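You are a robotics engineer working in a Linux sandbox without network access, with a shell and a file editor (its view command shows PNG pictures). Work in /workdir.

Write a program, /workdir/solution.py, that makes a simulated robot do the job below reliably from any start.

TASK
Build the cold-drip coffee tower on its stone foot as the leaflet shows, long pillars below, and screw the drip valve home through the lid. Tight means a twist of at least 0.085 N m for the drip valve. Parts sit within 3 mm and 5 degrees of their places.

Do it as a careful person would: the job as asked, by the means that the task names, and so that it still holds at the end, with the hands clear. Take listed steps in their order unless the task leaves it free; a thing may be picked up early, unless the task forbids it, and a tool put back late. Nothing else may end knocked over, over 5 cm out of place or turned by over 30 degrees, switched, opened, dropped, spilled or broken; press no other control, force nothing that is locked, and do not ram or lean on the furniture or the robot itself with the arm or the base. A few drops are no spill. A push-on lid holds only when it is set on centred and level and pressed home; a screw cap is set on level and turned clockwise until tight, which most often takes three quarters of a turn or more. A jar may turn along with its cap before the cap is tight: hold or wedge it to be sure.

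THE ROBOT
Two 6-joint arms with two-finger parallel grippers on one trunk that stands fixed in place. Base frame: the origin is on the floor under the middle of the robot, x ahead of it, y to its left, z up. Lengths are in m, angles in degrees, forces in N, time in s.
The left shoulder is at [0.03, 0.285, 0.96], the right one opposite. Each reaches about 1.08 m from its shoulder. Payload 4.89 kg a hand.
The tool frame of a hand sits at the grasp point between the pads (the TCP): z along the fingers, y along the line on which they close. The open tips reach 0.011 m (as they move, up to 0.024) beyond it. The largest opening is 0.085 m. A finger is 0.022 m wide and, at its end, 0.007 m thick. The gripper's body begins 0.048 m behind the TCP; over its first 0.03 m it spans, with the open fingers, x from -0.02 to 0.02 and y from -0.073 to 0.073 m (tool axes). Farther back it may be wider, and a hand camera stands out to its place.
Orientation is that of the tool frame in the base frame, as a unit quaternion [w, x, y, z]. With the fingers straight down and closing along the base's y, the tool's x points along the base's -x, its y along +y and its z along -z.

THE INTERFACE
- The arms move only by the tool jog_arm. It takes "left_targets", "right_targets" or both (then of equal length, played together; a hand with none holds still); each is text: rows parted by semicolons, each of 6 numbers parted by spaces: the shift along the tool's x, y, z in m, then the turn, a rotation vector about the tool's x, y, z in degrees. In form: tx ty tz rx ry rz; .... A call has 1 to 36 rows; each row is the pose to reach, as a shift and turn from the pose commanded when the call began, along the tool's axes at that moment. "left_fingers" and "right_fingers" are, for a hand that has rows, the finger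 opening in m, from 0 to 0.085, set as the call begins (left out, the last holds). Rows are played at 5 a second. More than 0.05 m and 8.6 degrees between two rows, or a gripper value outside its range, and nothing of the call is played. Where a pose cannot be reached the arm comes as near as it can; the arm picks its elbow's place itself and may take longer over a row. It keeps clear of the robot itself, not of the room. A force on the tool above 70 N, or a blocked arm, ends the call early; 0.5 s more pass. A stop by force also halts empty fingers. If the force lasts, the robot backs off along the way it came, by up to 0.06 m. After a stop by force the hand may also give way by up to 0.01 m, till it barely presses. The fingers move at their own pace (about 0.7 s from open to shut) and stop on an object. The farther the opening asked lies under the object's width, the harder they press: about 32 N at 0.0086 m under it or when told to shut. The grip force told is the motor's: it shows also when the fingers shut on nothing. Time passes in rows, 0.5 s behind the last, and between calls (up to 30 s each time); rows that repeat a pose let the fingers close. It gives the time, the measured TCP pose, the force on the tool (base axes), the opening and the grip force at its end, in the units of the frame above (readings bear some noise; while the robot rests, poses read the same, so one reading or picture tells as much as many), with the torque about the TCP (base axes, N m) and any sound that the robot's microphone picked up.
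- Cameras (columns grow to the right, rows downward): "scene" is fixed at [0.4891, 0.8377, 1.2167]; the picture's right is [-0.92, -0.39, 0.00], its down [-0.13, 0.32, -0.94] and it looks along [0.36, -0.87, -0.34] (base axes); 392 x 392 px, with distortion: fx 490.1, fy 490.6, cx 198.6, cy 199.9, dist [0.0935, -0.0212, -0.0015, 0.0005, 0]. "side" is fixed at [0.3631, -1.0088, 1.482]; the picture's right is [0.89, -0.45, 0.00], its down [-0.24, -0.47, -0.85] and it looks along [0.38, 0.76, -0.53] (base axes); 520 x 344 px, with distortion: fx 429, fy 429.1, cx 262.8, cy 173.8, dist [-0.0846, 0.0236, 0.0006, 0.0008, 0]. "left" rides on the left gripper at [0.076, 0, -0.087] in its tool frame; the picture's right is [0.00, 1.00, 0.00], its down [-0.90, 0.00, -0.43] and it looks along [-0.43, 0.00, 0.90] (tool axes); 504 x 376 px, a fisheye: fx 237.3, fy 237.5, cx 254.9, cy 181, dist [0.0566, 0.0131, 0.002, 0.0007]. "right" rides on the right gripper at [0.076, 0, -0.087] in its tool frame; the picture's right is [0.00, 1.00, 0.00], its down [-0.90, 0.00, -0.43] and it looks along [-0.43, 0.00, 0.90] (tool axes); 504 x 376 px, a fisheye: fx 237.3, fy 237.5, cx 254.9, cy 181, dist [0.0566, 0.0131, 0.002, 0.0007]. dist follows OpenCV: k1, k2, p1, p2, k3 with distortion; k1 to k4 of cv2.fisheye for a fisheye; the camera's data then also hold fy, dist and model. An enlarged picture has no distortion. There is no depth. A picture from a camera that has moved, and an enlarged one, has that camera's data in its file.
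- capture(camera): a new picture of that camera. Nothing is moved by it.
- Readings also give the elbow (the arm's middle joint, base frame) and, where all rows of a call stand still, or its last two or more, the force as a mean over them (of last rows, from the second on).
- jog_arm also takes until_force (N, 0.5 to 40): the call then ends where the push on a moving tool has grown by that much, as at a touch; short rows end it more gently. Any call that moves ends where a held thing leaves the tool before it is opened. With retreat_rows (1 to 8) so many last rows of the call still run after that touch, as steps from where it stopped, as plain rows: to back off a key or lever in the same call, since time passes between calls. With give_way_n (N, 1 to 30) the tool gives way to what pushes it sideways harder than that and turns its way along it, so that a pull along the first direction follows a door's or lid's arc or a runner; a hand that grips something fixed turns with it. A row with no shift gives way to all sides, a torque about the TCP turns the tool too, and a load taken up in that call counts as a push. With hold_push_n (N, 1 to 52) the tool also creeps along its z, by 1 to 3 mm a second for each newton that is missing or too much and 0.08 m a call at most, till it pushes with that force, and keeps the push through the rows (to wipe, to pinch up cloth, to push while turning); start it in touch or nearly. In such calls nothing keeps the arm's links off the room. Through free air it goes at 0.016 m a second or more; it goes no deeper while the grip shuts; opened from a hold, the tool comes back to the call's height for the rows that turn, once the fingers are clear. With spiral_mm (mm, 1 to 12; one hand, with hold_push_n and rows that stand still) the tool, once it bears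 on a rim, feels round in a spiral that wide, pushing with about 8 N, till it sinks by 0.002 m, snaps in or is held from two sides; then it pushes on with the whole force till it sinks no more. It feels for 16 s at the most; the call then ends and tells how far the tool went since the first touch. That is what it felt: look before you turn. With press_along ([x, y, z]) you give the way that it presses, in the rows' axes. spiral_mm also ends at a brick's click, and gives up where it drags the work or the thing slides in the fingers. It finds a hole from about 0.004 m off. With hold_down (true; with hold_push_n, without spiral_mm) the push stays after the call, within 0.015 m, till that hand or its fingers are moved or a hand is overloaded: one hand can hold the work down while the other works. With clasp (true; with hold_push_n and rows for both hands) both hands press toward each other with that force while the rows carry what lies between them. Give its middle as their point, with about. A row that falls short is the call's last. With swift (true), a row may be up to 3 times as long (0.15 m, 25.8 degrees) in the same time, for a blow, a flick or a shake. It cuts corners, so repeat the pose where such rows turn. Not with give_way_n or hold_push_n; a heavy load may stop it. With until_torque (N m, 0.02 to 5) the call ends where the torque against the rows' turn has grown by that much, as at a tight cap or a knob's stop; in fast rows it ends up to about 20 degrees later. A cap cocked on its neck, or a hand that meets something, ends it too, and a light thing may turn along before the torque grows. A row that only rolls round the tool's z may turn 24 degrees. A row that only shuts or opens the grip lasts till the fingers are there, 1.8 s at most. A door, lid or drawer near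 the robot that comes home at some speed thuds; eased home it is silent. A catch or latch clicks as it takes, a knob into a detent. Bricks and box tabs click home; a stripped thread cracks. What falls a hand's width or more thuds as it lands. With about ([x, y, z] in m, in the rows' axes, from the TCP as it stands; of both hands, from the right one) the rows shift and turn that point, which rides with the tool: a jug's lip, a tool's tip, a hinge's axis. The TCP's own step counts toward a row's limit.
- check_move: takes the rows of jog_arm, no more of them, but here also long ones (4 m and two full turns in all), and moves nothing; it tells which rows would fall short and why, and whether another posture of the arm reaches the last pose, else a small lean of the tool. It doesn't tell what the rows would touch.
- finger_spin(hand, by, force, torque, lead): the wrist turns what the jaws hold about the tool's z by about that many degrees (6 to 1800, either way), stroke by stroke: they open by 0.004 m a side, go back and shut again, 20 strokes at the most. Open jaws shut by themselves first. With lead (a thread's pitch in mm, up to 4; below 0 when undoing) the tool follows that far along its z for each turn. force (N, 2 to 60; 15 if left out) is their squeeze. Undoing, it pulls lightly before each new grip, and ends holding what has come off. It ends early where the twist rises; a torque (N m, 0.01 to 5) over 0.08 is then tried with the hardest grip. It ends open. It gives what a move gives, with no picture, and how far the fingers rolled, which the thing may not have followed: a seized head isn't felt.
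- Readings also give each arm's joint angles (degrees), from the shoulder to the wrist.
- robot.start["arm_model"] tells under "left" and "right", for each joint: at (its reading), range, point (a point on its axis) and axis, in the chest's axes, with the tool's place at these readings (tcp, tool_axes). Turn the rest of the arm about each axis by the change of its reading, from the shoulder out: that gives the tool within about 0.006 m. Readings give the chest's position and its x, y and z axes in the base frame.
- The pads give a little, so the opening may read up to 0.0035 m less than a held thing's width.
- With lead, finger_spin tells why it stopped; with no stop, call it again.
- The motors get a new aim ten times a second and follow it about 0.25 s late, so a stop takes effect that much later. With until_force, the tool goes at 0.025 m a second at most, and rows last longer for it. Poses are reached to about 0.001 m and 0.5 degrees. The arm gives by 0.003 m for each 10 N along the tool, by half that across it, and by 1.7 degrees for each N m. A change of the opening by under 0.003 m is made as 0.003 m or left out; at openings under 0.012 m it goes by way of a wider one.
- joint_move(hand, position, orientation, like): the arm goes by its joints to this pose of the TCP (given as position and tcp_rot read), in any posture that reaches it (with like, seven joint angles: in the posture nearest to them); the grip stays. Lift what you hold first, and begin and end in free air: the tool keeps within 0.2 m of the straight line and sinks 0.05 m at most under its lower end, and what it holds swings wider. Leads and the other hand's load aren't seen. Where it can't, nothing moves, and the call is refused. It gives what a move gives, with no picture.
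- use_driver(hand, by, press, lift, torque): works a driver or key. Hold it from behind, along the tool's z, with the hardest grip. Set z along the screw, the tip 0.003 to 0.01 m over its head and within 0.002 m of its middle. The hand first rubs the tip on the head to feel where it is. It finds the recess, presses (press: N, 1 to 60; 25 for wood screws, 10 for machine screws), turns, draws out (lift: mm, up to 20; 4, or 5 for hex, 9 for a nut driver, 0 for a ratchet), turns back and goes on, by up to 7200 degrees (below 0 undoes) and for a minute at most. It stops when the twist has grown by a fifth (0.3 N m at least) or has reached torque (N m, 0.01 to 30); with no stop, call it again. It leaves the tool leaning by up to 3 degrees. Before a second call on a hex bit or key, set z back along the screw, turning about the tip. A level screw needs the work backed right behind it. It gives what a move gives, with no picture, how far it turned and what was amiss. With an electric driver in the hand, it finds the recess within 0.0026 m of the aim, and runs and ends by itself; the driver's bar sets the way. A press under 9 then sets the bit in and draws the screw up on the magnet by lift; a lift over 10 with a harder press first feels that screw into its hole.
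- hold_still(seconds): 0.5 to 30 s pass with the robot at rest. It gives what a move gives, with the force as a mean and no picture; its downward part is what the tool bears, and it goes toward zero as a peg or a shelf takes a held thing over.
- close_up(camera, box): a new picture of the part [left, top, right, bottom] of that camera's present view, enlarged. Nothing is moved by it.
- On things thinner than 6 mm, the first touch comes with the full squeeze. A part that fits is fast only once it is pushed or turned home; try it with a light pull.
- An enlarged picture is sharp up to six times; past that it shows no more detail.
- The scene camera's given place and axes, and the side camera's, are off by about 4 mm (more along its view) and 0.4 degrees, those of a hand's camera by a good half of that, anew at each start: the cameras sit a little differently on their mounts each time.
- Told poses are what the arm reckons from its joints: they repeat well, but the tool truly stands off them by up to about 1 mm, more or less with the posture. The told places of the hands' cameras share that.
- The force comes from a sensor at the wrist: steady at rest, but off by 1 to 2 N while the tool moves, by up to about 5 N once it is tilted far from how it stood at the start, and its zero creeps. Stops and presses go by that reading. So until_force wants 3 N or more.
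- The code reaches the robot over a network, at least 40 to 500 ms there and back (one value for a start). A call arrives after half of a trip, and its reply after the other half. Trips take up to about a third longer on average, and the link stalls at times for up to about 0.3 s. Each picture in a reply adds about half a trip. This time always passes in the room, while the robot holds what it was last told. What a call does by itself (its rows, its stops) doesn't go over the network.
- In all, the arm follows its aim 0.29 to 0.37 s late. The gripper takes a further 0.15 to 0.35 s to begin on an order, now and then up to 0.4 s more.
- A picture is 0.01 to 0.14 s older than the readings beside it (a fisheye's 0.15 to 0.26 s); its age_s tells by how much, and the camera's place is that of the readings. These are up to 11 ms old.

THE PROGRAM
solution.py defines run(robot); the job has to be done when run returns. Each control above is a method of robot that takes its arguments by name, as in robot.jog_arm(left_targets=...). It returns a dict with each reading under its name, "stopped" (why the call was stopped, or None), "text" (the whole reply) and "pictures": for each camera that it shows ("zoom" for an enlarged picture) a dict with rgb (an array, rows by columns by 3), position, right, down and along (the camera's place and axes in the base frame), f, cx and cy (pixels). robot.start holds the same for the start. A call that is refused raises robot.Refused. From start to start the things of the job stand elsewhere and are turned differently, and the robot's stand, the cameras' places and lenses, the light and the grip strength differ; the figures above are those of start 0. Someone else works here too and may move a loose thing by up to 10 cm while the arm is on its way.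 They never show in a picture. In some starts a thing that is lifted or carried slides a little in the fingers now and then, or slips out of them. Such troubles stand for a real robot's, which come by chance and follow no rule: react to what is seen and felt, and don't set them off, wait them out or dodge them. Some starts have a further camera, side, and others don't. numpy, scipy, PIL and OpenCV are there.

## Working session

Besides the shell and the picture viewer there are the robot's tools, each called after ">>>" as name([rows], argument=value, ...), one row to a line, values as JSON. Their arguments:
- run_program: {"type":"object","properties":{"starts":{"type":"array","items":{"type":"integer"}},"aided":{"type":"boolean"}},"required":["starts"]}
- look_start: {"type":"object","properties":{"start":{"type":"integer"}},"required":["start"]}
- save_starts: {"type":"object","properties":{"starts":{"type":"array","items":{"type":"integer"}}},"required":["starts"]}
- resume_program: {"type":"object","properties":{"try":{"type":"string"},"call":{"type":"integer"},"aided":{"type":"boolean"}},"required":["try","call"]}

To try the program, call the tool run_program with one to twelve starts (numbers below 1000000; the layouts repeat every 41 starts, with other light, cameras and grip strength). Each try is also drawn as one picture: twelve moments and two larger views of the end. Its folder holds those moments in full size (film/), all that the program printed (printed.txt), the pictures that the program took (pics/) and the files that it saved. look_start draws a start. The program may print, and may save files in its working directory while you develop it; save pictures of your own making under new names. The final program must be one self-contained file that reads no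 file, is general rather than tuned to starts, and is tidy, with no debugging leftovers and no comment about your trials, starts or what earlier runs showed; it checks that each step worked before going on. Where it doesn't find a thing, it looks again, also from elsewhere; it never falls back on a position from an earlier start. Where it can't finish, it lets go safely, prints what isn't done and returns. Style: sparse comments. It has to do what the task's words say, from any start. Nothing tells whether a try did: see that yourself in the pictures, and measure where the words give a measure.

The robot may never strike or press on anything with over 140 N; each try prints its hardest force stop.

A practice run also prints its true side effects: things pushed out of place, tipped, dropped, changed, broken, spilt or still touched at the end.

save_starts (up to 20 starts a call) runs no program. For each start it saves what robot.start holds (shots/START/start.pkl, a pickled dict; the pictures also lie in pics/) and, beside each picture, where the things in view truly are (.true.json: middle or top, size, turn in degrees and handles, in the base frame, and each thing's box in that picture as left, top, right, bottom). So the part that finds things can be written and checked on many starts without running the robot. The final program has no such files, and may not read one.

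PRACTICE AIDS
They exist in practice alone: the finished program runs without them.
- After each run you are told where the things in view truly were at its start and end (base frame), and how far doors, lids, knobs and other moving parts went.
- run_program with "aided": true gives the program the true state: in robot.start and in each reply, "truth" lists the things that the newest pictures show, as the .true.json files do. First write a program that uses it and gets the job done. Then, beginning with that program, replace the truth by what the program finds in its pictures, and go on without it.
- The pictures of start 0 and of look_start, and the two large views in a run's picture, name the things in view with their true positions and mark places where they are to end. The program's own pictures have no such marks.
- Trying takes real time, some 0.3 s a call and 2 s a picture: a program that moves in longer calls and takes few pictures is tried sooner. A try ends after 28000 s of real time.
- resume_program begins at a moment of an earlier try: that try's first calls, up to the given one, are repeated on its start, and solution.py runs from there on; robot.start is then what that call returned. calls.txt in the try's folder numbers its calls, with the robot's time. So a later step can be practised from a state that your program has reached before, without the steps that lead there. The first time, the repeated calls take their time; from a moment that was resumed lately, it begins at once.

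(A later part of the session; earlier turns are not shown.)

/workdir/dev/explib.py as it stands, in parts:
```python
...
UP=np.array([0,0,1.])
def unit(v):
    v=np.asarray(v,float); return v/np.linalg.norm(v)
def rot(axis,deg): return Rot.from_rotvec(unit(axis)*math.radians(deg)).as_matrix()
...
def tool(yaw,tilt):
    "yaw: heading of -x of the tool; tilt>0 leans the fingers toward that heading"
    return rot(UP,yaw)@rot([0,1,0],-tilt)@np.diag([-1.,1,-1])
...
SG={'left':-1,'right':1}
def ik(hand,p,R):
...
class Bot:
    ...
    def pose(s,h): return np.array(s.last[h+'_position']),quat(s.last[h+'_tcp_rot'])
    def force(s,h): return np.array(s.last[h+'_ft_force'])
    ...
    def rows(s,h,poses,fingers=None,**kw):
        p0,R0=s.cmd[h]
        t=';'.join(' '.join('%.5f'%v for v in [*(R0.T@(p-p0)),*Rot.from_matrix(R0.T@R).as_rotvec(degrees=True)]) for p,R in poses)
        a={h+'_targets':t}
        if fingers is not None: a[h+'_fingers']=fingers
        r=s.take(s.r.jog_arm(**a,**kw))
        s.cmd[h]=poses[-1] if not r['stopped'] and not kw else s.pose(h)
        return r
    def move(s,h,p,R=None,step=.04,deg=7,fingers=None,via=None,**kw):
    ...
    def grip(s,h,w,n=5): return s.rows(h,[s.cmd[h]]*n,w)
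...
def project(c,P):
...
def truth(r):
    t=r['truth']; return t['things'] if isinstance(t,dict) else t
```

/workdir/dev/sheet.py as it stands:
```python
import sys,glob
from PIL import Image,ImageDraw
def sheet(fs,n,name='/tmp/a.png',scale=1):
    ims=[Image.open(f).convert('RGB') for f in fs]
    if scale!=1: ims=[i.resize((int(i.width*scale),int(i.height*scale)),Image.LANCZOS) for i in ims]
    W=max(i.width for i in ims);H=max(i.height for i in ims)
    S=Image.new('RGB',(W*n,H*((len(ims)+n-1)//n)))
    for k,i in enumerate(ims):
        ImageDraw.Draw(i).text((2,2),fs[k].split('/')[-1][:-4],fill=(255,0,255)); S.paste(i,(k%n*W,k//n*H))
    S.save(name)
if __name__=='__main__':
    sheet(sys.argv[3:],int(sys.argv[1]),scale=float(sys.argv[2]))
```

>>> run_program(starts=[0], aided=true)

```text
start 0: the program ran to its end; ended at 13 s after 18 calls; force stops 0; side effects: none; picture: runs/004_start0/film.png
truly, at the start (base frame, m): tower foot middle [0.835, -0.13, 0.752], turned -90.0 degrees; long pillar middle [0.945, -0.295, 0.812], turned -90.0 degrees; long pillar middle [0.945, -0.365, 0.812], turned -90.0 degrees; long pillar middle [0.945, -0.435, 0.812], turned -90.0 degrees; ring shelf middle [0.832, 0.079, 0.757], turned -90.0 degrees; short pillar middle [0.88, -0.295, 0.795], turned -90.0 degrees; short pillar middle [0.88, -0.365, 0.795], turned -90.0 degrees; short pillar middle [0.88, -0.435, 0.795], turned -90.0 degrees; ring shelf middle [1.016, 0.236, 0.757], turned -170.0 degrees; coffee carafe middle [0.801, 0.275, 0.791], turned -96.0 degrees; grounds beaker middle [0.794, -0.305, 0.786], turned -90.0 degrees; stemmed filter middle [0.792, -0.405, 0.793], turned -90.0 degrees; water globe middle [1.0, 0.011, 0.789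], turned -148.0 degrees; globe lid middle [1.013, -0.393, 0.753], turned 164.0 degrees; drip valve middle [0.792, -0.5, 0.803], turned 90.0 degrees
truly, at the end (base frame, m): tower foot middle [0.835, -0.13, 0.752], turned -90.0 degrees; long pillar middle [0.945, -0.295, 0.812], turned -90.0 degrees; long pillar middle [0.945, -0.365, 0.812], turned -90.0 degrees; long pillar middle [0.945, -0.435, 0.812], turned -90.0 degrees; ring shelf middle [0.832, 0.079, 0.757], turned -90.0 degrees; short pillar middle [0.88, -0.295, 0.795], turned -90.0 degrees; short pillar middle [0.88, -0.365, 0.795], turned -90.0 degrees; short pillar middle [0.88, -0.435, 0.795], turned -90.0 degrees; ring shelf middle [1.016, 0.236, 0.757], turned -170.0 degrees; coffee carafe middle [0.801, 0.275, 0.791], turned -96.0 degrees; grounds beaker middle [0.794, -0.305, 0.786], turned -90.0 degrees; stemmed filter middle [0.792, -0.405, 0.793], turned -90.0 degrees; water globe middle [1.0, 0.011, 0.789], turned -148.0 degrees; globe lid middle [1.013, -0.393, 0.753], turned 164.0 degrees; drip valve middle [0.792, -0.5, 0.803], turned 90.0 degrees; pillar board middle [0.86, -0.405, 0.756], turned -90.0 degrees
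: [9.8, 29.8, 0.0, 73.0, 102.6, 90.0, 9.8]
left_elbow: [0.267, 0.3771, 1.3289]
right_position: [0.3678, -0.6605, 1.0377]
right_tcp_rot: [0.0, 0.0, 1.0, 0.001]
right_ft_force: [-0.4, 0.3, 0.0]
right_wrist_torque: [-0.04, -0.06, -0.02]
right_grip_width: 0.0853
right_grip_force: 0.0
right_joint angles: [-58.1, -15.6, 0.0, 118.8, 103.2, 89.9, -58.1]
right_elbow: [0.0051, -0.3189, 1.3688]
left joints allow a turn about the tool's z of: [180.0, -160.0]
chest position: [-0.0, -0.0, 0.9599]
chest axes: [[1.0, -0.0001, 0.0001], [0.0001, 1.0, 0.0], [-0.0001, 0.0, 1.0]] dict_keys(['stopped', 'text', 'time_s', 'left_position', 'left_tcp_rot', 'left_ft_force', 'left_wrist_torque', 'left_grip_width', 'left_grip_force', 'left_joint angles', 'left_elbow', 'right_position', 'right_tcp_rot', 'right_ft_force', 'right_wrist_torque', 'right_grip_width', 'right_grip_force', 'right_joint angles', 'right_elbow', "left joints allow a turn about the tool's z of", 'chest position', 'chest axes', 'truth', 'pictures']) dict_keys([])
taken dict_keys(['stopped', 'text', 'taken', 'truth', 'pictures'])
dict_keys(['position', 'right', 'down', 'along', 'f', 'cx', 'cy', 'fy', 'dist', 'model', 'age_s', 'rgb'])
2.65 times; it has an f, cx and cy of its own {'position': array([ 0.6313, -0.3499,  0.9935]), 'right': array([-0.0026,  1.    , -0.0031]), 'down': array([0.8157, 0.0039, 0.5786]), 'along': array([ 0.5786, -0.0011, -0.8156]), 'f': 629.1, 'cx': 330.3, 'cy': -36.8, 'age_s': 0.226}
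right hand would fall short: row 2 (row 2: joint 3 at its end (1 is at the shoulder); short by 0.04 m and 0.0 degrees; no clear posture reaches the last pose from here; it does with the tool turned by [0.0, -30.0, 0.0] degrees about the base axes)
time_s: 12.7
left_position: [0.7198, 0.17, 0.9998]
left_tcp_rot: [0.0, 0.0, 1.0, 0.0]
left_ft_force: [0.3, 0.6, 0.3]
left_mean force: [0.39, 0.44, 0.32]
left_wrist_torque: [-0.08, 0.06, -0.01]
left_grip_width: 0.0853
left_grip_force: 0.0
left_joint angles: [9.8, 29.7, 0.0, 73.2, 102.9, 90.0, 9.8]
left_elbow: [0.266, 0.377, 1.3289]
right_position: [0.7204, -0.3502, 0.9201]
right_tcp_rot: [0.085, 0.0, 0.996, -0.002]
right_ft_force: [-1.1, 0.0, 0.7]
right_mean force: [-1.29, 0.09, 0.8]
right_wrist_torque: [-0.02, -0.14, 0.03]
right_grip_width: 0.0853
right_grip_force: 0.1
right_joint angles: [-5.9, 24.5, 0.0, 97.1, 131.4, 89.1, -5.9]
right_elbow: [0.236, -0.4311, 1.347]
chest position: [0.0001, -0.0, 0.9599]
chest axes: [[1.0, 0.0, 0.0], [0.0, 1.0, 0.0], [0.0, 0.0, 1.0]]
```

```bash
cd /workdir; head -c 1300 runs/004_start0/printed.txt; python3 dev/sheet.py 3 1 runs/004_start0/pics/00{1,2,3}_*.png runs/004_start0/pics/*zoom.png
```

```text
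[{'name': 'tower foot', 'centre': [0.835, -0.13, 0.752], 'size': [0.164, 0.164, 0.024], 'yaw': -90.0, 'tilt': 0, 'foot_top_z': [0.74, 0.764]}, {'name': 'long pillar', 'centre': [0.945, -0.295, 0.812], 'size': [0.018, 0.018, 0.127], 'yaw': -90.0, 'tilt': 0, 'foot_top_z': [0.749, 0.876]}, {'name': 'long pillar', 'centre': [0.945, -0.365, 0.812], 'size': [0.018, 0.018, 0.127], 'yaw': -90.0, 'tilt': 0, 'foot_top_z': [0.749, 0.876]}, {'name': 'long pillar', 'centre': [0.945, -0.435, 0.812], 'size': [0.018, 0.018, 0.127], 'yaw': -90.0, 'tilt': 0, 'foot_top_z': [0.749, 0.876]}, {'name': 'ring shelf',
(array([12.62843538,  9.07254489, 90.01044241, 99.0829873 , 90.        ,
       12.62843538]), 0.23887520997562517) [12.6, 9.1, 0.0, 90.0, 99.1, 90.0, 12.6]
(array([-58.07846237, -15.59093637, 118.80285   , 103.11465141,
        89.93940891, -58.0785138 ]), 0.4001617194921866) [-58.1, -15.6, 0.0, 118.8, 103.1, 89.9, -58.1]
time_s: 1.8
left_position: [0.72, 0.1699, 1.0001]
left_tcp_rot: [-0.001, 0.0, 1.0, 0.0]
left_ft_force: [0.2, 0.8, 0.2]
left_wrist_torque: [-0.11, 0.01, -0.01]
left_grip_width: 0.0853
left_grip_force: 0.0
left_joint angles: [9.8, 29.8, 0.0, 73.0, 102.6, 90.0, 9.8]
left_elbow: [0.267, 0.3771, 1.3289]
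right_position: [0.3678, -0.6605, 1.0377]
right_tcp_rot: [0.0, 0.0, 1.0, 0Traceback (most recent call last):
  File "/workdir/dev/sheet.py", line 12, in <module>
    sheet(sys.argv[3:],int(sys.argv[1]),scale=float(sys.argv[2]))
    ~~~~~^^^^^^^^^^^^^^^^^^^^^^^^^^^^^^^^^^^^^^^^^^^^^^^^^^^^^^^^
  File "/workdir/dev/sheet.py", line 4, in sheet
    ims=[Image.open(f).convert('RGB') for f in fs]
         ~~~~~~~~~~^^^
    fp = builtins.open(filename, "rb")
FileNotFoundError: [Errno 2] No such file or directory: 'runs/004_start0/pics/001_*.png'
```

View /tmp/a.png

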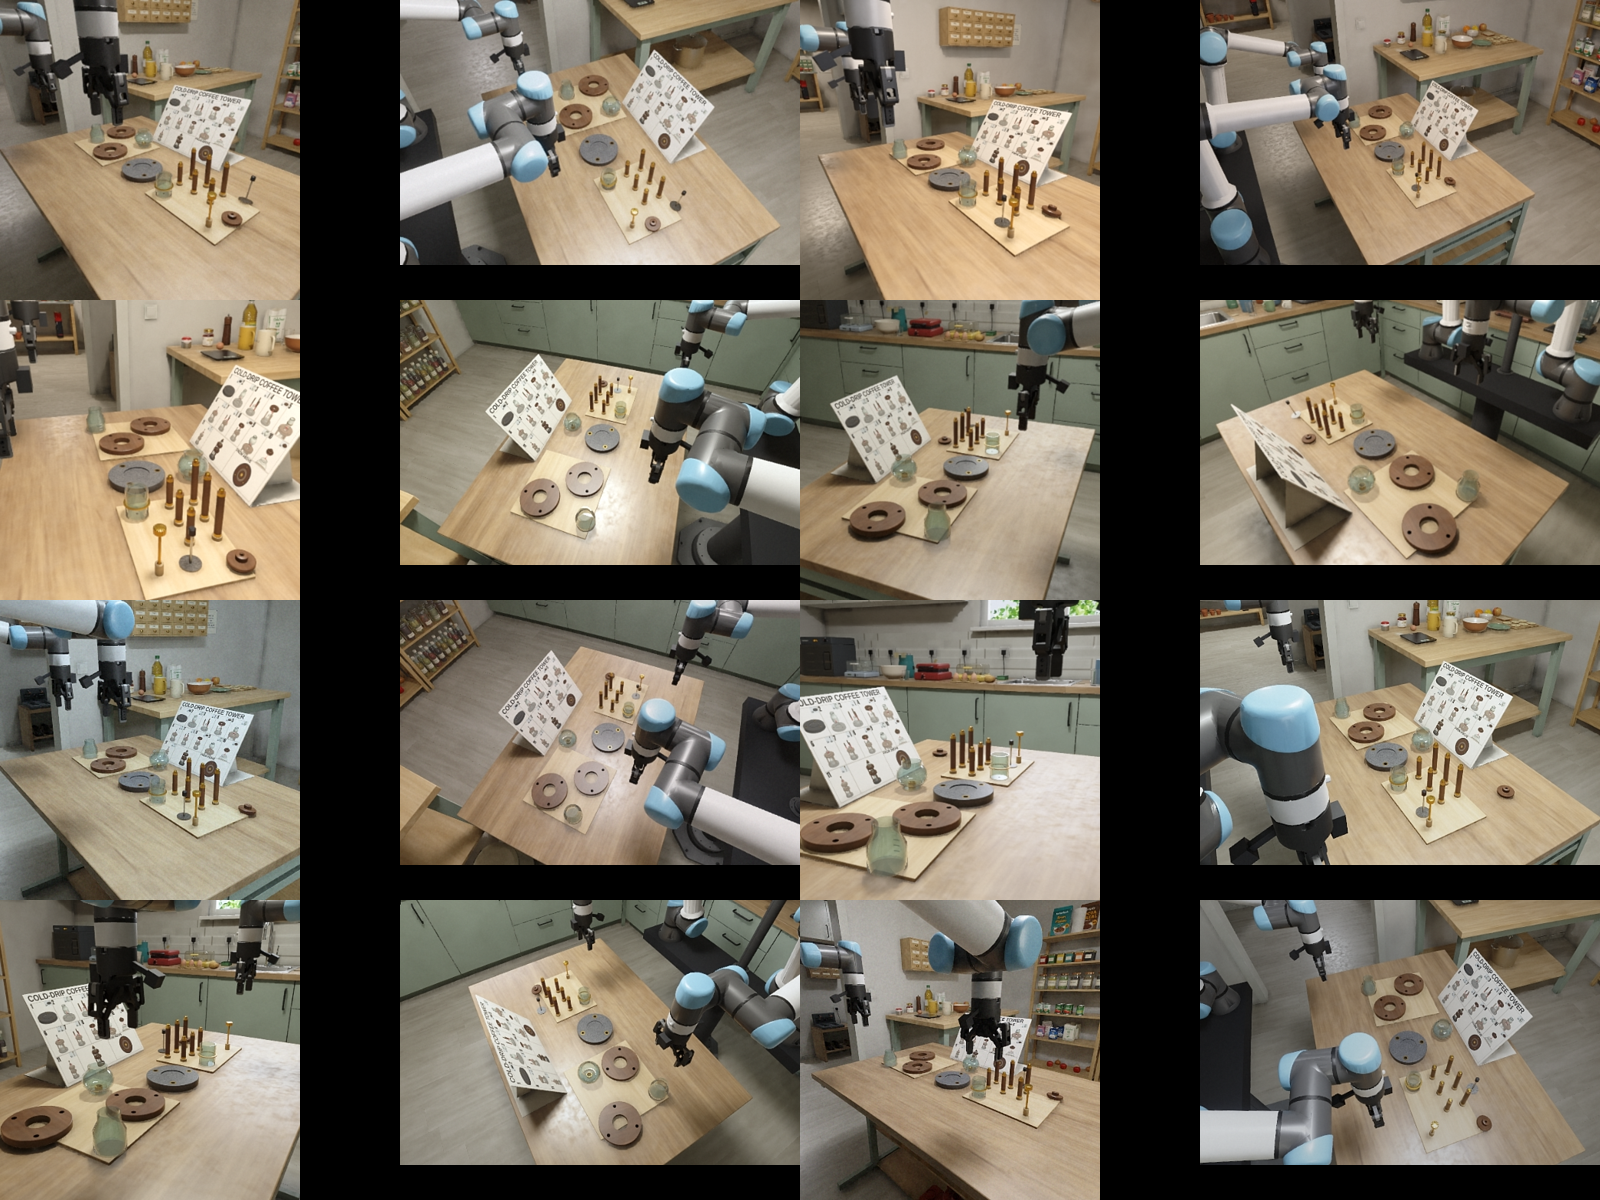

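```bash
cd /workdir; ls runs/004_start0/pics/*.png | xargs -n1 basename | tr '\n' ' '; python3 dev/sheet.py 3 1 $(ls runs/004_start0/pics/*.png | grep -v 000_ | head -3) runs/004_start0/pics/*zoom.png
```

```text
000_left.png 000_right.png 000_scene.png 000_side.png 002_left.png 005_right.png 007_right.png 008_right.png 009_zoom.png 010_right.png 011_zoom.png 012_right.png 013_zoom.png 014_right.png 015_zoom.png 016_right.png 017_zoom.png 
```

View /tmp/a.png

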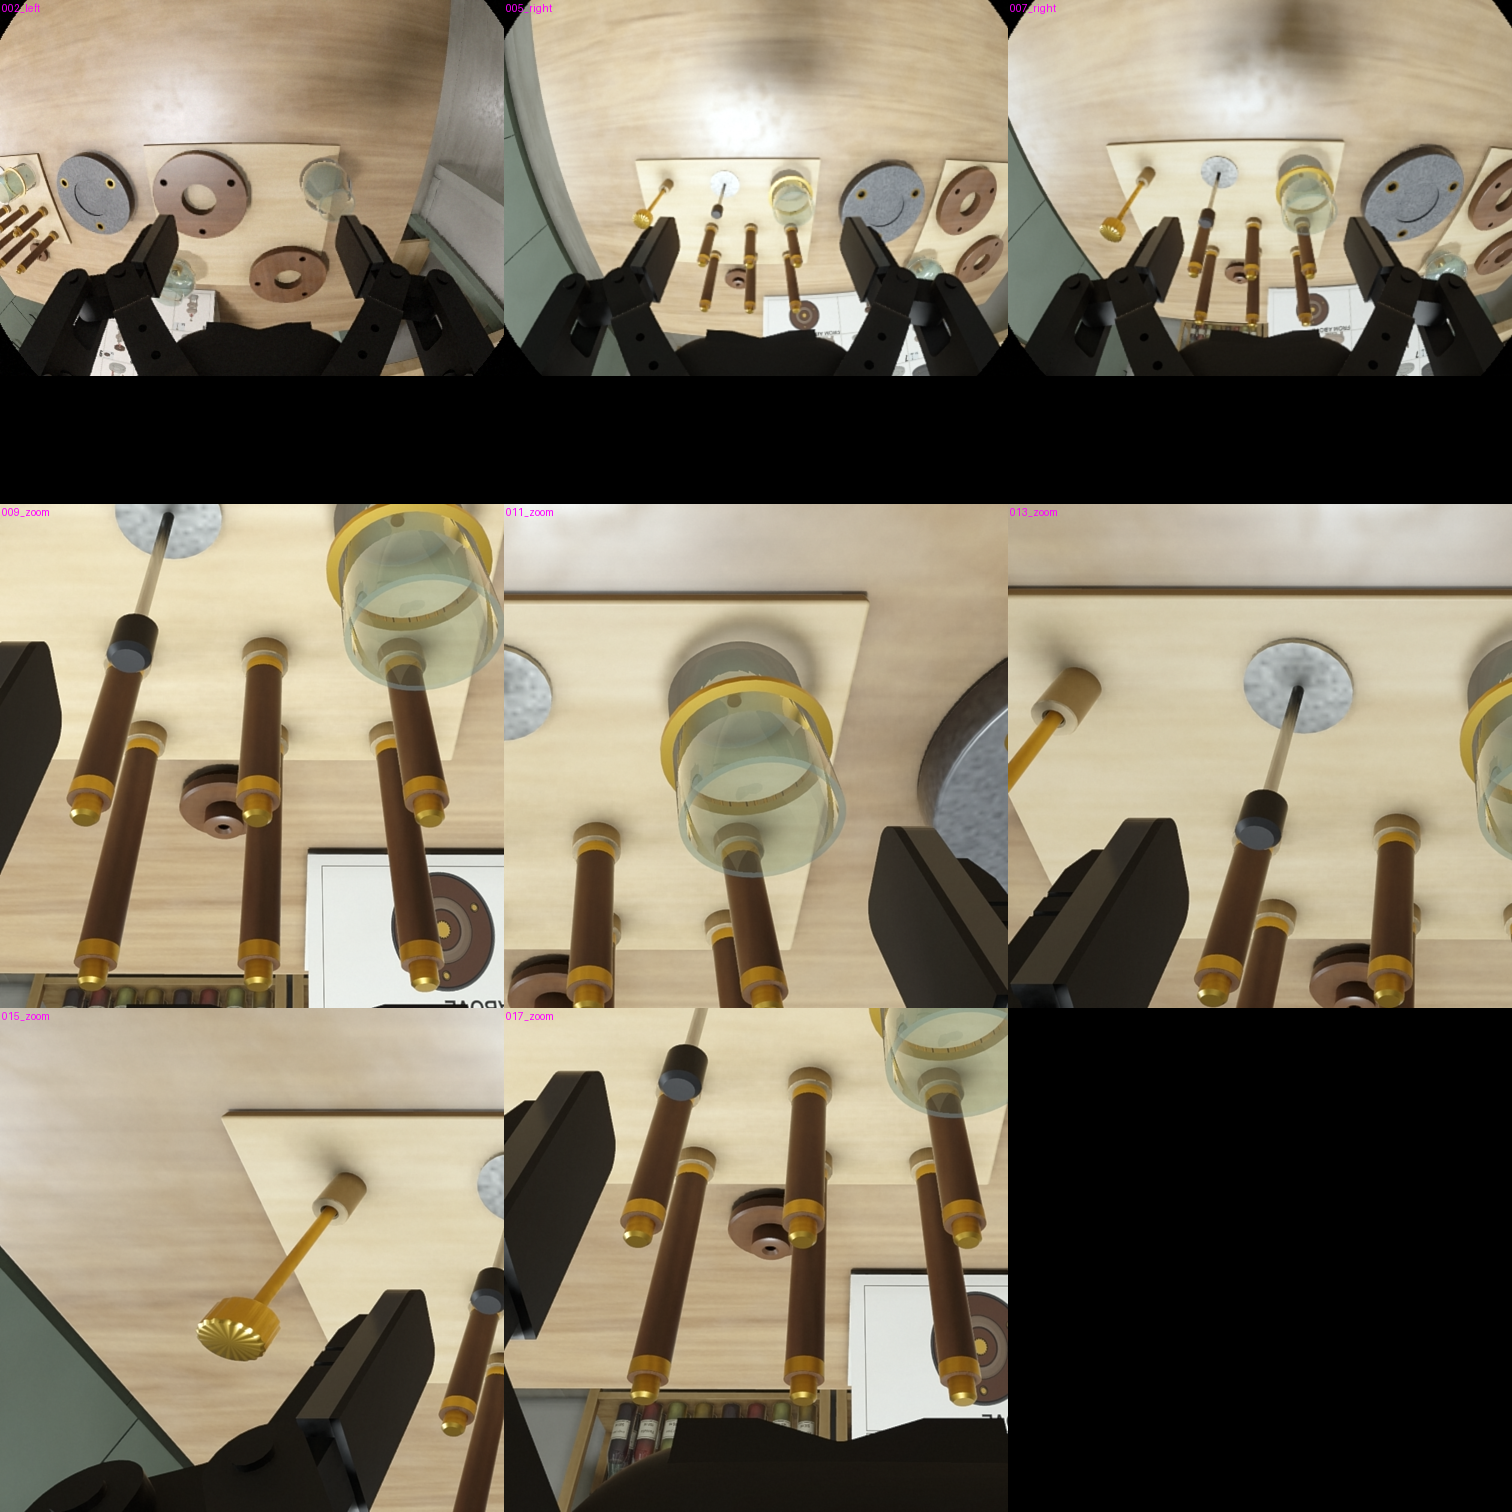

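```bash
cd /workdir/dev; cat > e2.py <<'EOF'
def campose(pos,along,down):
    "tool pose that puts the hand camera there"
    al=unit(along); dn=unit(np.array(down)-al*(al@down)); rt=np.cross(dn,al)
    C=np.array([[0,1,0],[-.902,0,-.4316],[-.4316,0,.902]])
    R=np.array([rt,dn,al]).T@C
    return np.array(pos)-R@[.076,0,-.087],R
def run(robot):
    b=Bot(robot); T=truth(robot.start)
    def get(n,k=0): return sorted([t for t in T if t['name']==n],key=lambda t:(t['centre'][0],-t['centre'][1]))[k]
    log=[]
    def show(h,t,dz,w,tilt,yaw,off=(0,0),spots=(0,)):
        o='left' if h=='right' else 'right'; s=SG[h]
        c=np.array(t['centre']); c[2]=t['foot_top_z'][1]; p=c+[off[0],off[1],dz]; R=tool(yaw,tilt)
        b.move(h,[p[0],p[1],.95],R,fingers=min(.085,w+.025)); b.move(h,p+UP*.02); b.move(h,p,step=.01)
        r=b.grip(h,w-.012); print(t['name'],r[h+'_grip_width'],r[h+'_grip_force'],b.pose(h)[0]-p)
        f0=b.force(h)
        b.move(h,p+UP*.03,step=.01); b.move(h,[p[0],p[1],1.0]); print('  f',b.force(h)-f0)
        q=np.array([.6,-s*.1,1.1]); b.move(h,q+p-c,tool(0,tilt) if off[0]==0 and off[1]==0 and 0 else R)
        H=t['size'][2]
        for sp in spots:
          for el,dd in ((0,.24),(-25,.24)):
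            if el and sp!=spots[-1]: continue
            tgt=q-UP*H*sp; d=np.array([.25,-s*1,0]); d=unit(d)*math.cos(math.radians(el))-UP*math.sin(math.radians(el))
            P,RR=campose(tgt-d*dd,d,UP)
            if ik(o,P,RR)[0] is None: print('no ik')
            b.move(o,P,RR); b.rows(o,[b.cmd[o]]*3)
            half=max(32,237*max(t['size'][0],H/len(spots))/dd*.62)
            r=robot.close_up(camera=o,box=[255-half,181-half,255+half,181+half])
            log.append((t['name'],q,r['pictures']['zoom'],b.pose(h)))
        b.move(h,[p[0],p[1],1.0],R); b.move(h,p+UP*.03); b.move(h,p+UP*.0005,step=.01); b.grip(h,min(.085,w+.025)); b.move(h,[p[0],p[1],.95])
    b.move('left',[.55,.3,1.0])
    show('right',get('long pillar'),-.012,.018,10,0,spots=(.2,.8))
    show('right',get('grounds beaker'),-.003,.052,10,0,spots=(.5,))
    show('right',get('stemmed filter'),0,.014,10,0,spots=(.2,.8))
    show('right',get('drip valve'),.004,.025,0,0,spots=(.2,.8))
    show('right',get('globe lid'),.000,.055,10,-50,spots=(.5,))
    b.move('right',[.55,-.3,1.0],tool(0,0)); b.move('left',[.6,.3,1.0],tool(0,0))
    show('left',get('coffee carafe'),.002,.046,0,0,spots=(.5,))
    show('left',get('ring shelf'),.002,.05,0,0,off=(0,.052),spots=(.5,))
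    show('left',get('water globe'),.006,.046,25,-20,spots=(.5,))
    pickle.dump(log,open('log.pkl','wb'))
EOF
cat explib.py e2.py > ../solution.py; cat > last.sh <<'EOF'
ls -d /workdir/runs/* | tail -${1:-1}
EOF
chmod +x last.sh
```

```text
(no output)
```

>>> run_program(starts=[29], aided=true)

```text
start 29: the program ran to its end; ended at 272 s after 156 calls; force stops 0; side effects: none; picture: runs/005_start29/film.png
truly, at the start (base frame, m): tower foot middle [0.785, -0.03, 0.752], turned -90.0 degrees; long pillar middle [0.895, -0.195, 0.812], turned -90.0 degrees; long pillar middle [0.895, -0.265, 0.812], turned -90.0 degrees; long pillar middle [0.895, -0.335, 0.812], turned -90.0 degrees; ring shelf middle [0.782, 0.179, 0.757], turned -90.0 degrees; short pillar middle [0.83, -0.195, 0.795], turned -90.0 degrees; short pillar middle [0.83, -0.265, 0.795], turned -90.0 degrees; short pillar middle [0.83, -0.335, 0.795], turned -90.0 degrees; ring shelf middle [0.918, 0.311, 0.757], turned -90.0 degrees; coffee carafe middle [0.724, 0.377, 0.791], turned -159.0 degrees; grounds beaker middle [0.744, -0.205, 0.786], turned -90.0 degrees; stemmed filter middle [0.742, -0.305, 0.793], turned -90.0 degrees; water globe middle [0.949, 0.004, 0.781], turned 129.0 degrees; globe lid middle [0.885, -0.409, 0.761], turned 109.0 degrees; drip valve middle [0.742, -0.4, 0.803], turned 90.0 degrees; wide glassware board middle [0.85, 0.245, 0.744], turned -90.0 degrees
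truly, at the end (base frame, m): tower foot middle [0.785, -0.03, 0.752], turned -90.0 degrees; long pillar middle [0.895, -0.195, 0.812], turned -90.0 degrees; long pillar middle [0.895, -0.265, 0.812], turned -90.0 degrees; long pillar middle [0.895, -0.335, 0.812], turned -90.0 degrees; ring shelf middle [0.782, 0.178, 0.757], turned -90.0 degrees; short pillar middle [0.83, -0.195, 0.795], turned -90.0 degrees; short pillar middle [0.83, -0.265, 0.795], turned -90.0 degrees; short pillar middle [0.83, -0.335, 0.795], turned -90.0 degrees; ring shelf middle [0.918, 0.311, 0.757], turned -90.0 degrees; coffee carafe middle [0.724, 0.377, 0.791], turned -159.0 degrees; grounds beaker middle [0.744, -0.205, 0.786], turned -90.0 degrees; stemmed filter middle [0.781, -0.267, 0.793], turned -91.0 degrees; water globe middle [0.949, 0.003, 0.781], turned 130.0 degrees; globe lid middle [0.884, -0.408, 0.761], turned 111.0 degrees; drip valve middle [0.742, -0.4, 0.803], turned 90.0 degrees; coffee tower leaflet middle [1.125, -0.03, 0.873], turned -90.0 degrees
long pillar 0.018 26.5 [ 0.e+00 -1.e-04  4.e-04]
  f [-0.5  0.3  0.1]
grounds beaker 0.0536 27.4 [-0.0002  0.      0.0004]
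  f [ 0.1  0.1 -1.3]
stemmed filter 0.0024 0.0 [-2.e-04  2.e-04  1.e-04]
  f [0.9 0.2 0. ]
drip valve 0.0248 27.1 [-1.e-04 -1.e-04  3.e-04]
  f [ 0.2  0.  -1. ]
globe lid 0.0553 26.4 [ 0.     -0.0003  0.0005]
  f [ 0.   1.  -2.9]
coffee carafe 0.0496 26.7 [3.e-04 0.e+00 1.e-04]
  f [ 0.1  0.4 -2.7]
ring shelf 0.0512 27.0 [ 0.0004 -0.0004  0.001 ]
  f [-0.2  1.3 -4.1]
water globe 0.0568 27.0 [ 0.0001 -0.0006  0.0028]
  f [ 0.2 -0.2 -4.9]
```

```bash
cd /workdir/dev; cat > v2.py <<'EOF'
from explib import *
import sys
log=pickle.load(open(sys.argv[1]+'/log.pkl','rb'))
def rect(c,q,z0,z1,w,res):
    d=q-c['position']; d[2]=0; d=unit(d); s=np.cross(d,UP)
    X,Z=np.meshgrid(np.arange(-w,w,1/res),np.arange(z1,z0,-1/res))
    P=q+X.reshape(-1,1)*.001*s+Z.reshape(-1,1)*.001*UP
    uv=project(c,P).astype(np.float32)
    im=cv2.remap(c['rgb'],uv[:,0].reshape(X.shape),uv[:,1].reshape(X.shape),cv2.INTER_CUBIC)
    for z in range(int(z0)//5*5,int(z1)+1,5):
        y=int((z1-z)*res); cv2.line(im,(0,y),(8 if z%10 else 16,y),(255,0,0),1)
        if z%10==0: cv2.putText(im,str(z),(18,y+4),0,.35,(255,0,0))
    for x in range(-int(w)//5*5,int(w)+1,5):
        u=int((x+w)*res); cv2.line(im,(u,0),(u,8 if x%10 else 16),(255,0,0),1)
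    return im
ims=[]
for i,(n,q,c,pose) in enumerate(log): print(i,n,np.round(c['position'],3),c['f'])
for i,z0,z1,w,res in eval(sys.argv[2]):
    n,q,c,pose=log[i]; ims.append(rect(c,q,z0,z1,w,res))
H=max(i.shape[0] for i in ims)
cv2.imwrite('/tmp/a.png',np.hstack([np.pad(i,((0,H-i.shape[0]),(0,4),(0,0))) for i in ims])[:,:,::-1])
EOF
python3 v2.py $(./last.sh) "[(1,-135,-80,18,10),(3,-84,5,38,7),(9,-118,-60,15,10),(10,-118,-60,15,10)]"
```

```text
0 long pillar [0.542 0.133 1.075] 1513.9
1 long pillar [0.542 0.132 0.999] 1513.9
2 long pillar [0.547 0.11  0.898] 1513.9
3 grounds beaker [0.542 0.132 1.062] 1259.0
4 grounds beaker [0.548 0.111 0.962] 1259.0
5 stemmed filter [0.542 0.132 1.083] 1848.5
6 stemmed filter [0.541 0.132 1.029] 1848.5
7 stemmed filter [0.548 0.111 0.928] 1848.5
8 drip valve [0.542 0.132 1.078] 1756.4
9 drip valve [0.542 0.133 1.014] 1756.4
10 drip valve [0.547 0.11  0.911] 1756.4
11 globe lid [0.542 0.132 1.088] 1756.4
12 globe lid [0.548 0.111 0.987] 1756.4
13 coffee carafe [ 0.542 -0.133  1.058] 1104.1
14 coffee carafe [ 0.547 -0.111  0.956] 1104.1
15 ring shelf [ 0.542 -0.133  1.092] 570.5
16 ring shelf [ 0.547 -0.112  0.99 ] 570.5
17 water globe [ 0.542 -0.133  1.06 ] 1104.1
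18 water globe [ 0.548 -0.112  0.958] 1104.1
```

View /tmp/a.png

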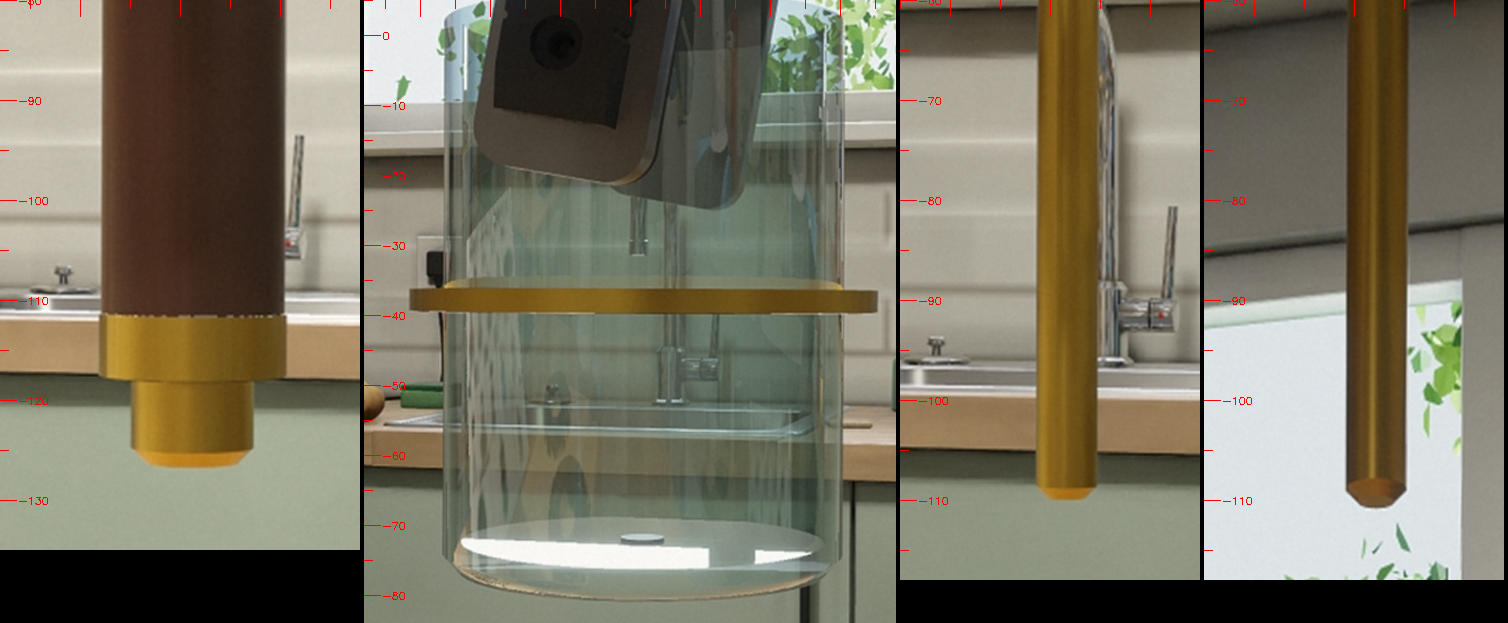

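```bash
cd /workdir/dev; python3 v2.py $(./last.sh) "[(11,-35,5,34,7),(12,-42,5,34,7),(8,-30,5,16,9),(0,-25,5,14,9)]"; cp /tmp/a.png /tmp/b.png;  python3 v2.py $(./last.sh) "[(13,-94,5,42,5),(17,-92,5,50,5.5),(18,-98,5,50,5)]" >/dev/null
```

```text
0 long pillar [0.542 0.133 1.075] 1513.9
1 long pillar [0.542 0.132 0.999] 1513.9
2 long pillar [0.547 0.11  0.898] 1513.9
3 grounds beaker [0.542 0.132 1.062] 1259.0
4 grounds beaker [0.548 0.111 0.962] 1259.0
5 stemmed filter [0.542 0.132 1.083] 1848.5
6 stemmed filter [0.541 0.132 1.029] 1848.5
7 stemmed filter [0.548 0.111 0.928] 1848.5
8 drip valve [0.542 0.132 1.078] 1756.4
9 drip valve [0.542 0.133 1.014] 1756.4
10 drip valve [0.547 0.11  0.911] 1756.4
11 globe lid [0.542 0.132 1.088] 1756.4
12 globe lid [0.548 0.111 0.987] 1756.4
13 coffee carafe [ 0.542 -0.133  1.058] 1104.1
14 coffee carafe [ 0.547 -0.111  0.956] 1104.1
15 ring shelf [ 0.542 -0.133  1.092] 570.5
16 ring shelf [ 0.547 -0.112  0.99 ] 570.5
17 water globe [ 0.542 -0.133  1.06 ] 1104.1
18 water globe [ 0.548 -0.112  0.958] 1104.1
```

View /tmp/b.png

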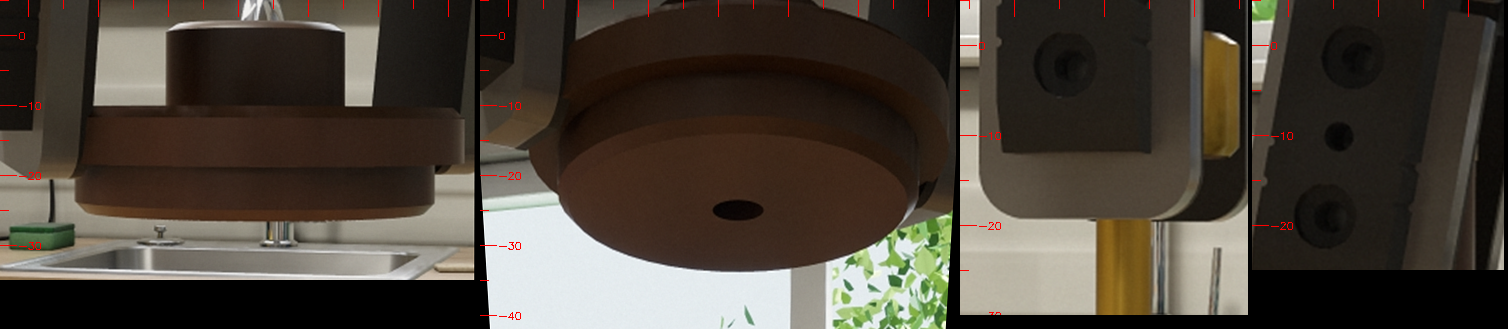

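View /tmp/a.png

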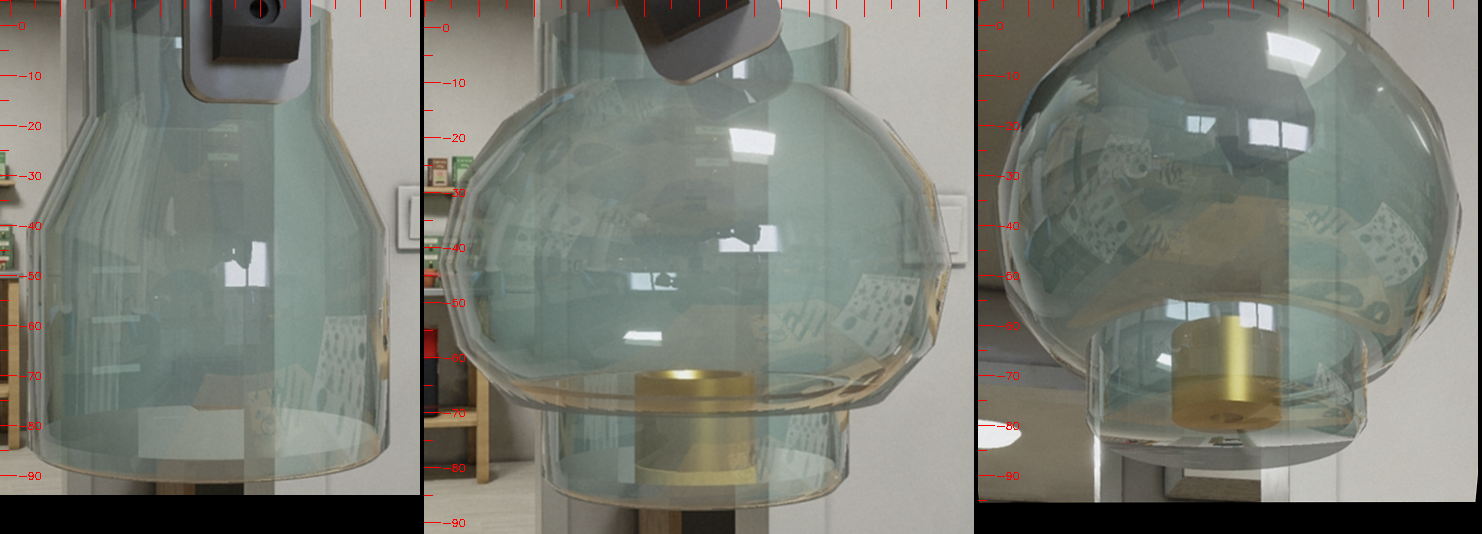

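```bash
cd /workdir
cd dev; cat > e3.py <<'EOF'
def campose(pos,along,down):
    al=unit(along); dn=unit(np.array(down)-al*(al@down)); rt=np.cross(dn,al)
    C=np.array([[0,1,0],[-.902,0,-.4316],[-.4316,0,.902]])
    R=np.array([rt,dn,al]).T@C
    return np.array(pos)-R@[.076,0,-.087],R
def run(robot):
    b=Bot(robot); log=[]
    def look(h,n,tgt,az,el,dd,size):
        tgt=np.array(tgt); d=rot(UP,az)@rot([0,1,0],el)@[1,0,0]
        P,RR=campose(tgt-d*dd,d,rot(UP,az)@rot([0,1,0],el)@UP)
        print(n,ik(h,P,RR))
        b.move(h,P,RR); b.rows(h,[b.cmd[h]]*3)
        half=max(32,237*size/dd*.55)
        r=robot.close_up(camera=h,box=[255-half,181-half,255+half,181+half])
        log.append((n,tgt,r['pictures']['zoom'],b.pose(h)))
    b.move('left',[.55,.4,1.0])
    look('right','foot',[.785,-.03,.764],20,80,.25,.18)
    look('right','foot',[.785,-.03,.764],20,50,.25,.18)
    look('right','foot',[.754,-.084,.764],20,80,.2,.03)
    look('right','lid',[.885,-.409,.774],0,60,.26,.07)
    look('right','valve',[.742,-.4,.85],0,45,.2,.04)
    look('right','filter',[.742,-.305,.83],0,35,.22,.04)
    look('right','filter',[.742,-.305,.77],0,35,.28,.06)
    look('right','pillar',[.895,-.195,.87],10,25,.3,.04)
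    look('right','pillar',[.83,-.195,.76],50,45,.25,.04)
    look('right','beaker',[.744,-.205,.824],10,70,.2,.08)
    look('right','leaflet',[1.1,-.03,.87],20,25,.45,.5)
    b.move('right',[.55,-.4,1.0],tool(0,0))
    look('left','shelf',[.782,.179,.766],-20,80,.25,.17)
    look('left','shelf',[.782,.179,.766],-20,45,.25,.17)
    look('left','carafe',[.724,.377,.834],0,75,.2,.09)
    look('left','globe',[.949,.004,.822],-25,55,.25,.11)
    look('left','leaflet',[1.1,-.03,.87],-50,25,.5,.5)
    pickle.dump(log,open('log.pkl','wb'))
EOF
cat explib.py e3.py > ../solution.py
```

```text
(no output)
```

>>> run_program(starts=[29])

```text
start 29: the program ran to its end; ended at 77 s after 50 calls; force stops 0; side effects: none; picture: runs/006_start29/film.png
truly, at the start (base frame, m): tower foot middle [0.785, -0.03, 0.752], turned -90.0 degrees; long pillar middle [0.895, -0.195, 0.812], turned -90.0 degrees; long pillar middle [0.895, -0.265, 0.812], turned -90.0 degrees; long pillar middle [0.895, -0.335, 0.812], turned -90.0 degrees; ring shelf middle [0.782, 0.179, 0.757], turned -90.0 degrees; short pillar middle [0.83, -0.195, 0.795], turned -90.0 degrees; short pillar middle [0.83, -0.265, 0.795], turned -90.0 degrees; short pillar middle [0.83, -0.335, 0.795], turned -90.0 degrees; ring shelf middle [0.918, 0.311, 0.757], turned -90.0 degrees; coffee carafe middle [0.724, 0.377, 0.791], turned -159.0 degrees; grounds beaker middle [0.744, -0.205, 0.786], turned -90.0 degrees; stemmed filter middle [0.742, -0.305, 0.793], turned -90.0 degrees; water globe middle [0.949, 0.004, 0.781], turned 129.0 degrees; globe lid middle [0.885, -0.409, 0.761], turned 109.0 degrees; drip valve middle [0.742, -0.4, 0.803], turned 90.0 degrees; wide glassware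 board middle [0.85, 0.245, 0.744], turned -90.0 degrees
truly, at the end (base frame, m): tower foot middle [0.785, -0.03, 0.752], turned -90.0 degrees; long pillar middle [0.895, -0.195, 0.812], turned -90.0 degrees; long pillar middle [0.895, -0.265, 0.812], turned -90.0 degrees; long pillar middle [0.895, -0.335, 0.812], turned -90.0 degrees; ring shelf middle [0.782, 0.179, 0.757], turned -90.0 degrees; short pillar middle [0.83, -0.195, 0.795], turned -90.0 degrees; short pillar middle [0.83, -0.265, 0.795], turned -90.0 degrees; short pillar middle [0.83, -0.335, 0.795], turned -90.0 degrees; ring shelf middle [0.918, 0.311, 0.757], turned -90.0 degrees; coffee carafe middle [0.724, 0.377, 0.791], turned -159.0 degrees; grounds beaker middle [0.744, -0.205, 0.786], turned -90.0 degrees; stemmed filter middle [0.742, -0.305, 0.793], turned -90.0 degrees; water globe middle [0.949, 0.004, 0.781], turned 129.0 degrees; globe lid middle [0.885, -0.409, 0.761], turned 109.0 degrees; drip valve middle [0.742, -0.4, 0.803], turned 90.0 degrees; wide glassware board middle [0.85, 0.245, 0.744], turned -90.0 degrees
foot (array([18.99749813, 70.63299329,  9.82135889, 64.88586699, 90.26907116,
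       -0.96566017]), 0.0029940129057853815)
foot (array([ 18.70963226,  36.55914184,  84.41455619, 135.39943865,
        89.67850502,  -1.24960425]), 0.21142640865105178)
foot (array([16.22360497, 57.49441043, 43.04979593, 85.00562719, 91.01295016,
       -3.63796649]), 0.05688259800709161)
lid (array([ -9.3398676 ,  40.75191906,  68.61803359, 113.74071035,
        89.28191459,  -9.31192582]), 0.14189386339144427)
valve (array([-11.77515652,  18.50620282, 107.92593574, 145.48227001,
        86.107832  , -11.12116097]), 0.3356121535968002)
filter (array([ -2.22409653,  17.91278413, 118.72328363, 166.04684048,
        88.90746609,  -1.93722723]), 0.39967545683605865)
filter (array([ -2.47384129,  15.93040329, 127.50413086, 172.84092463,
        88.78483992,  -2.15482129]), 0.4544663686443161)
pillar (array([  3.96074439,  22.2440303 , 107.74292808, 169.25985787,
        86.16878752,  -4.671477  ]), 0.3345610040286919)
pillar (array([ -2.49294922,  34.85930167,  89.54901037, 136.52918624,
        74.70061648, -50.85724401]), 0.2365590686850314)
beaker (array([  6.77973218,  37.27297933,  72.04615539, 103.75712302,
        90.31242571,  -3.20490272]), 0.15594164214641193)
leaflet (array([  9.27402827,  30.31972362,  84.01840902, 153.27281907,
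        83.21191778,  -8.32345637]), 0.20953690471399367)
shelf (array([  9.32862946,  52.38963866,  45.21206684,  82.28749547,
        92.84897017, -10.28765506]), 0.06266365581412536)
shelf (array([  5.25364373,  27.60036944, 102.92183141, 149.35728949,
        85.14318028, -13.93948336]), 0.3073154780984798)
carafe (array([-7.33659489, 33.69918696, 75.63458662, 98.84763524, 91.34226429,
       -7.21298992]), 0.17127742948166624)
globe (array([16.40287496, 66.436205  , 16.82049391, 92.5818692 , 88.59675823,
       -8.48217677]), 0.008771449984827373)
leaflet (array([ -4.90570429,  35.21466266,  69.66634987, 130.18296003,
        58.69235755, -47.70544742]), 0.1461263346615599)
```

```bash
cd /workdir/dev; cat > v3.py <<'EOF'
from explib import *
import sys
log=pickle.load(open(sys.argv[1]+'/log.pkl','rb'))
def top(c,q,w,res):
    Y,X=np.meshgrid(np.arange(w,-w,-1/res),np.arange(w,-w,-1/res))
    P=q+np.c_[X.ravel(),Y.ravel(),0*X.ravel()]*.001
    uv=project(c,P).astype(np.float32)
    im=cv2.remap(c['rgb'],uv[:,0].reshape(X.shape),uv[:,1].reshape(X.shape),cv2.INTER_CUBIC)
    for x in range(-int(w)//5*5,int(w)+1,5):
        u=int((w-x)*res); cv2.line(im,(u,0),(u,4 if x%10 else 10),(255,0,0),1); cv2.line(im,(0,u),(4 if x%10 else 10,u),(255,0,0),1)
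    return im
def side(c,q,z0,z1,w,res):
    d=q-c['position']; d[2]=0; d=unit(d); s=np.cross(d,UP)
    X,Z=np.meshgrid(np.arange(-w,w,1/res),np.arange(z1,z0,-1/res))
    P=q+X.reshape(-1,1)*.001*s+Z.reshape(-1,1)*.001*UP
    uv=project(c,P).astype(np.float32)
    return cv2.remap(c['rgb'],uv[:,0].reshape(X.shape),uv[:,1].reshape(X.shape),cv2.INTER_CUBIC)
def T(i,w,res): return top(log[i][2],log[i][1],w,res)
def Z(i): return cv2.resize(log[i][2]['rgb'][::-1,::-1],(378,378),interpolation=cv2.INTER_AREA)
rows=[[T(0,90,2.1),T(11,90,2.1),T(2,14,13.5),T(3,35,5.4)],[Z(4),Z(5),Z(6),Z(7)],[Z(8),Z(9),Z(13),Z(14)]]
cv2.imwrite('/tmp/a.png',np.vstack([np.hstack([i[:378,:378] for i in r]) for r in rows])[:,:,::-1])
EOF
python3 v3.py $(./last.sh)
```

```text
(no output)
```

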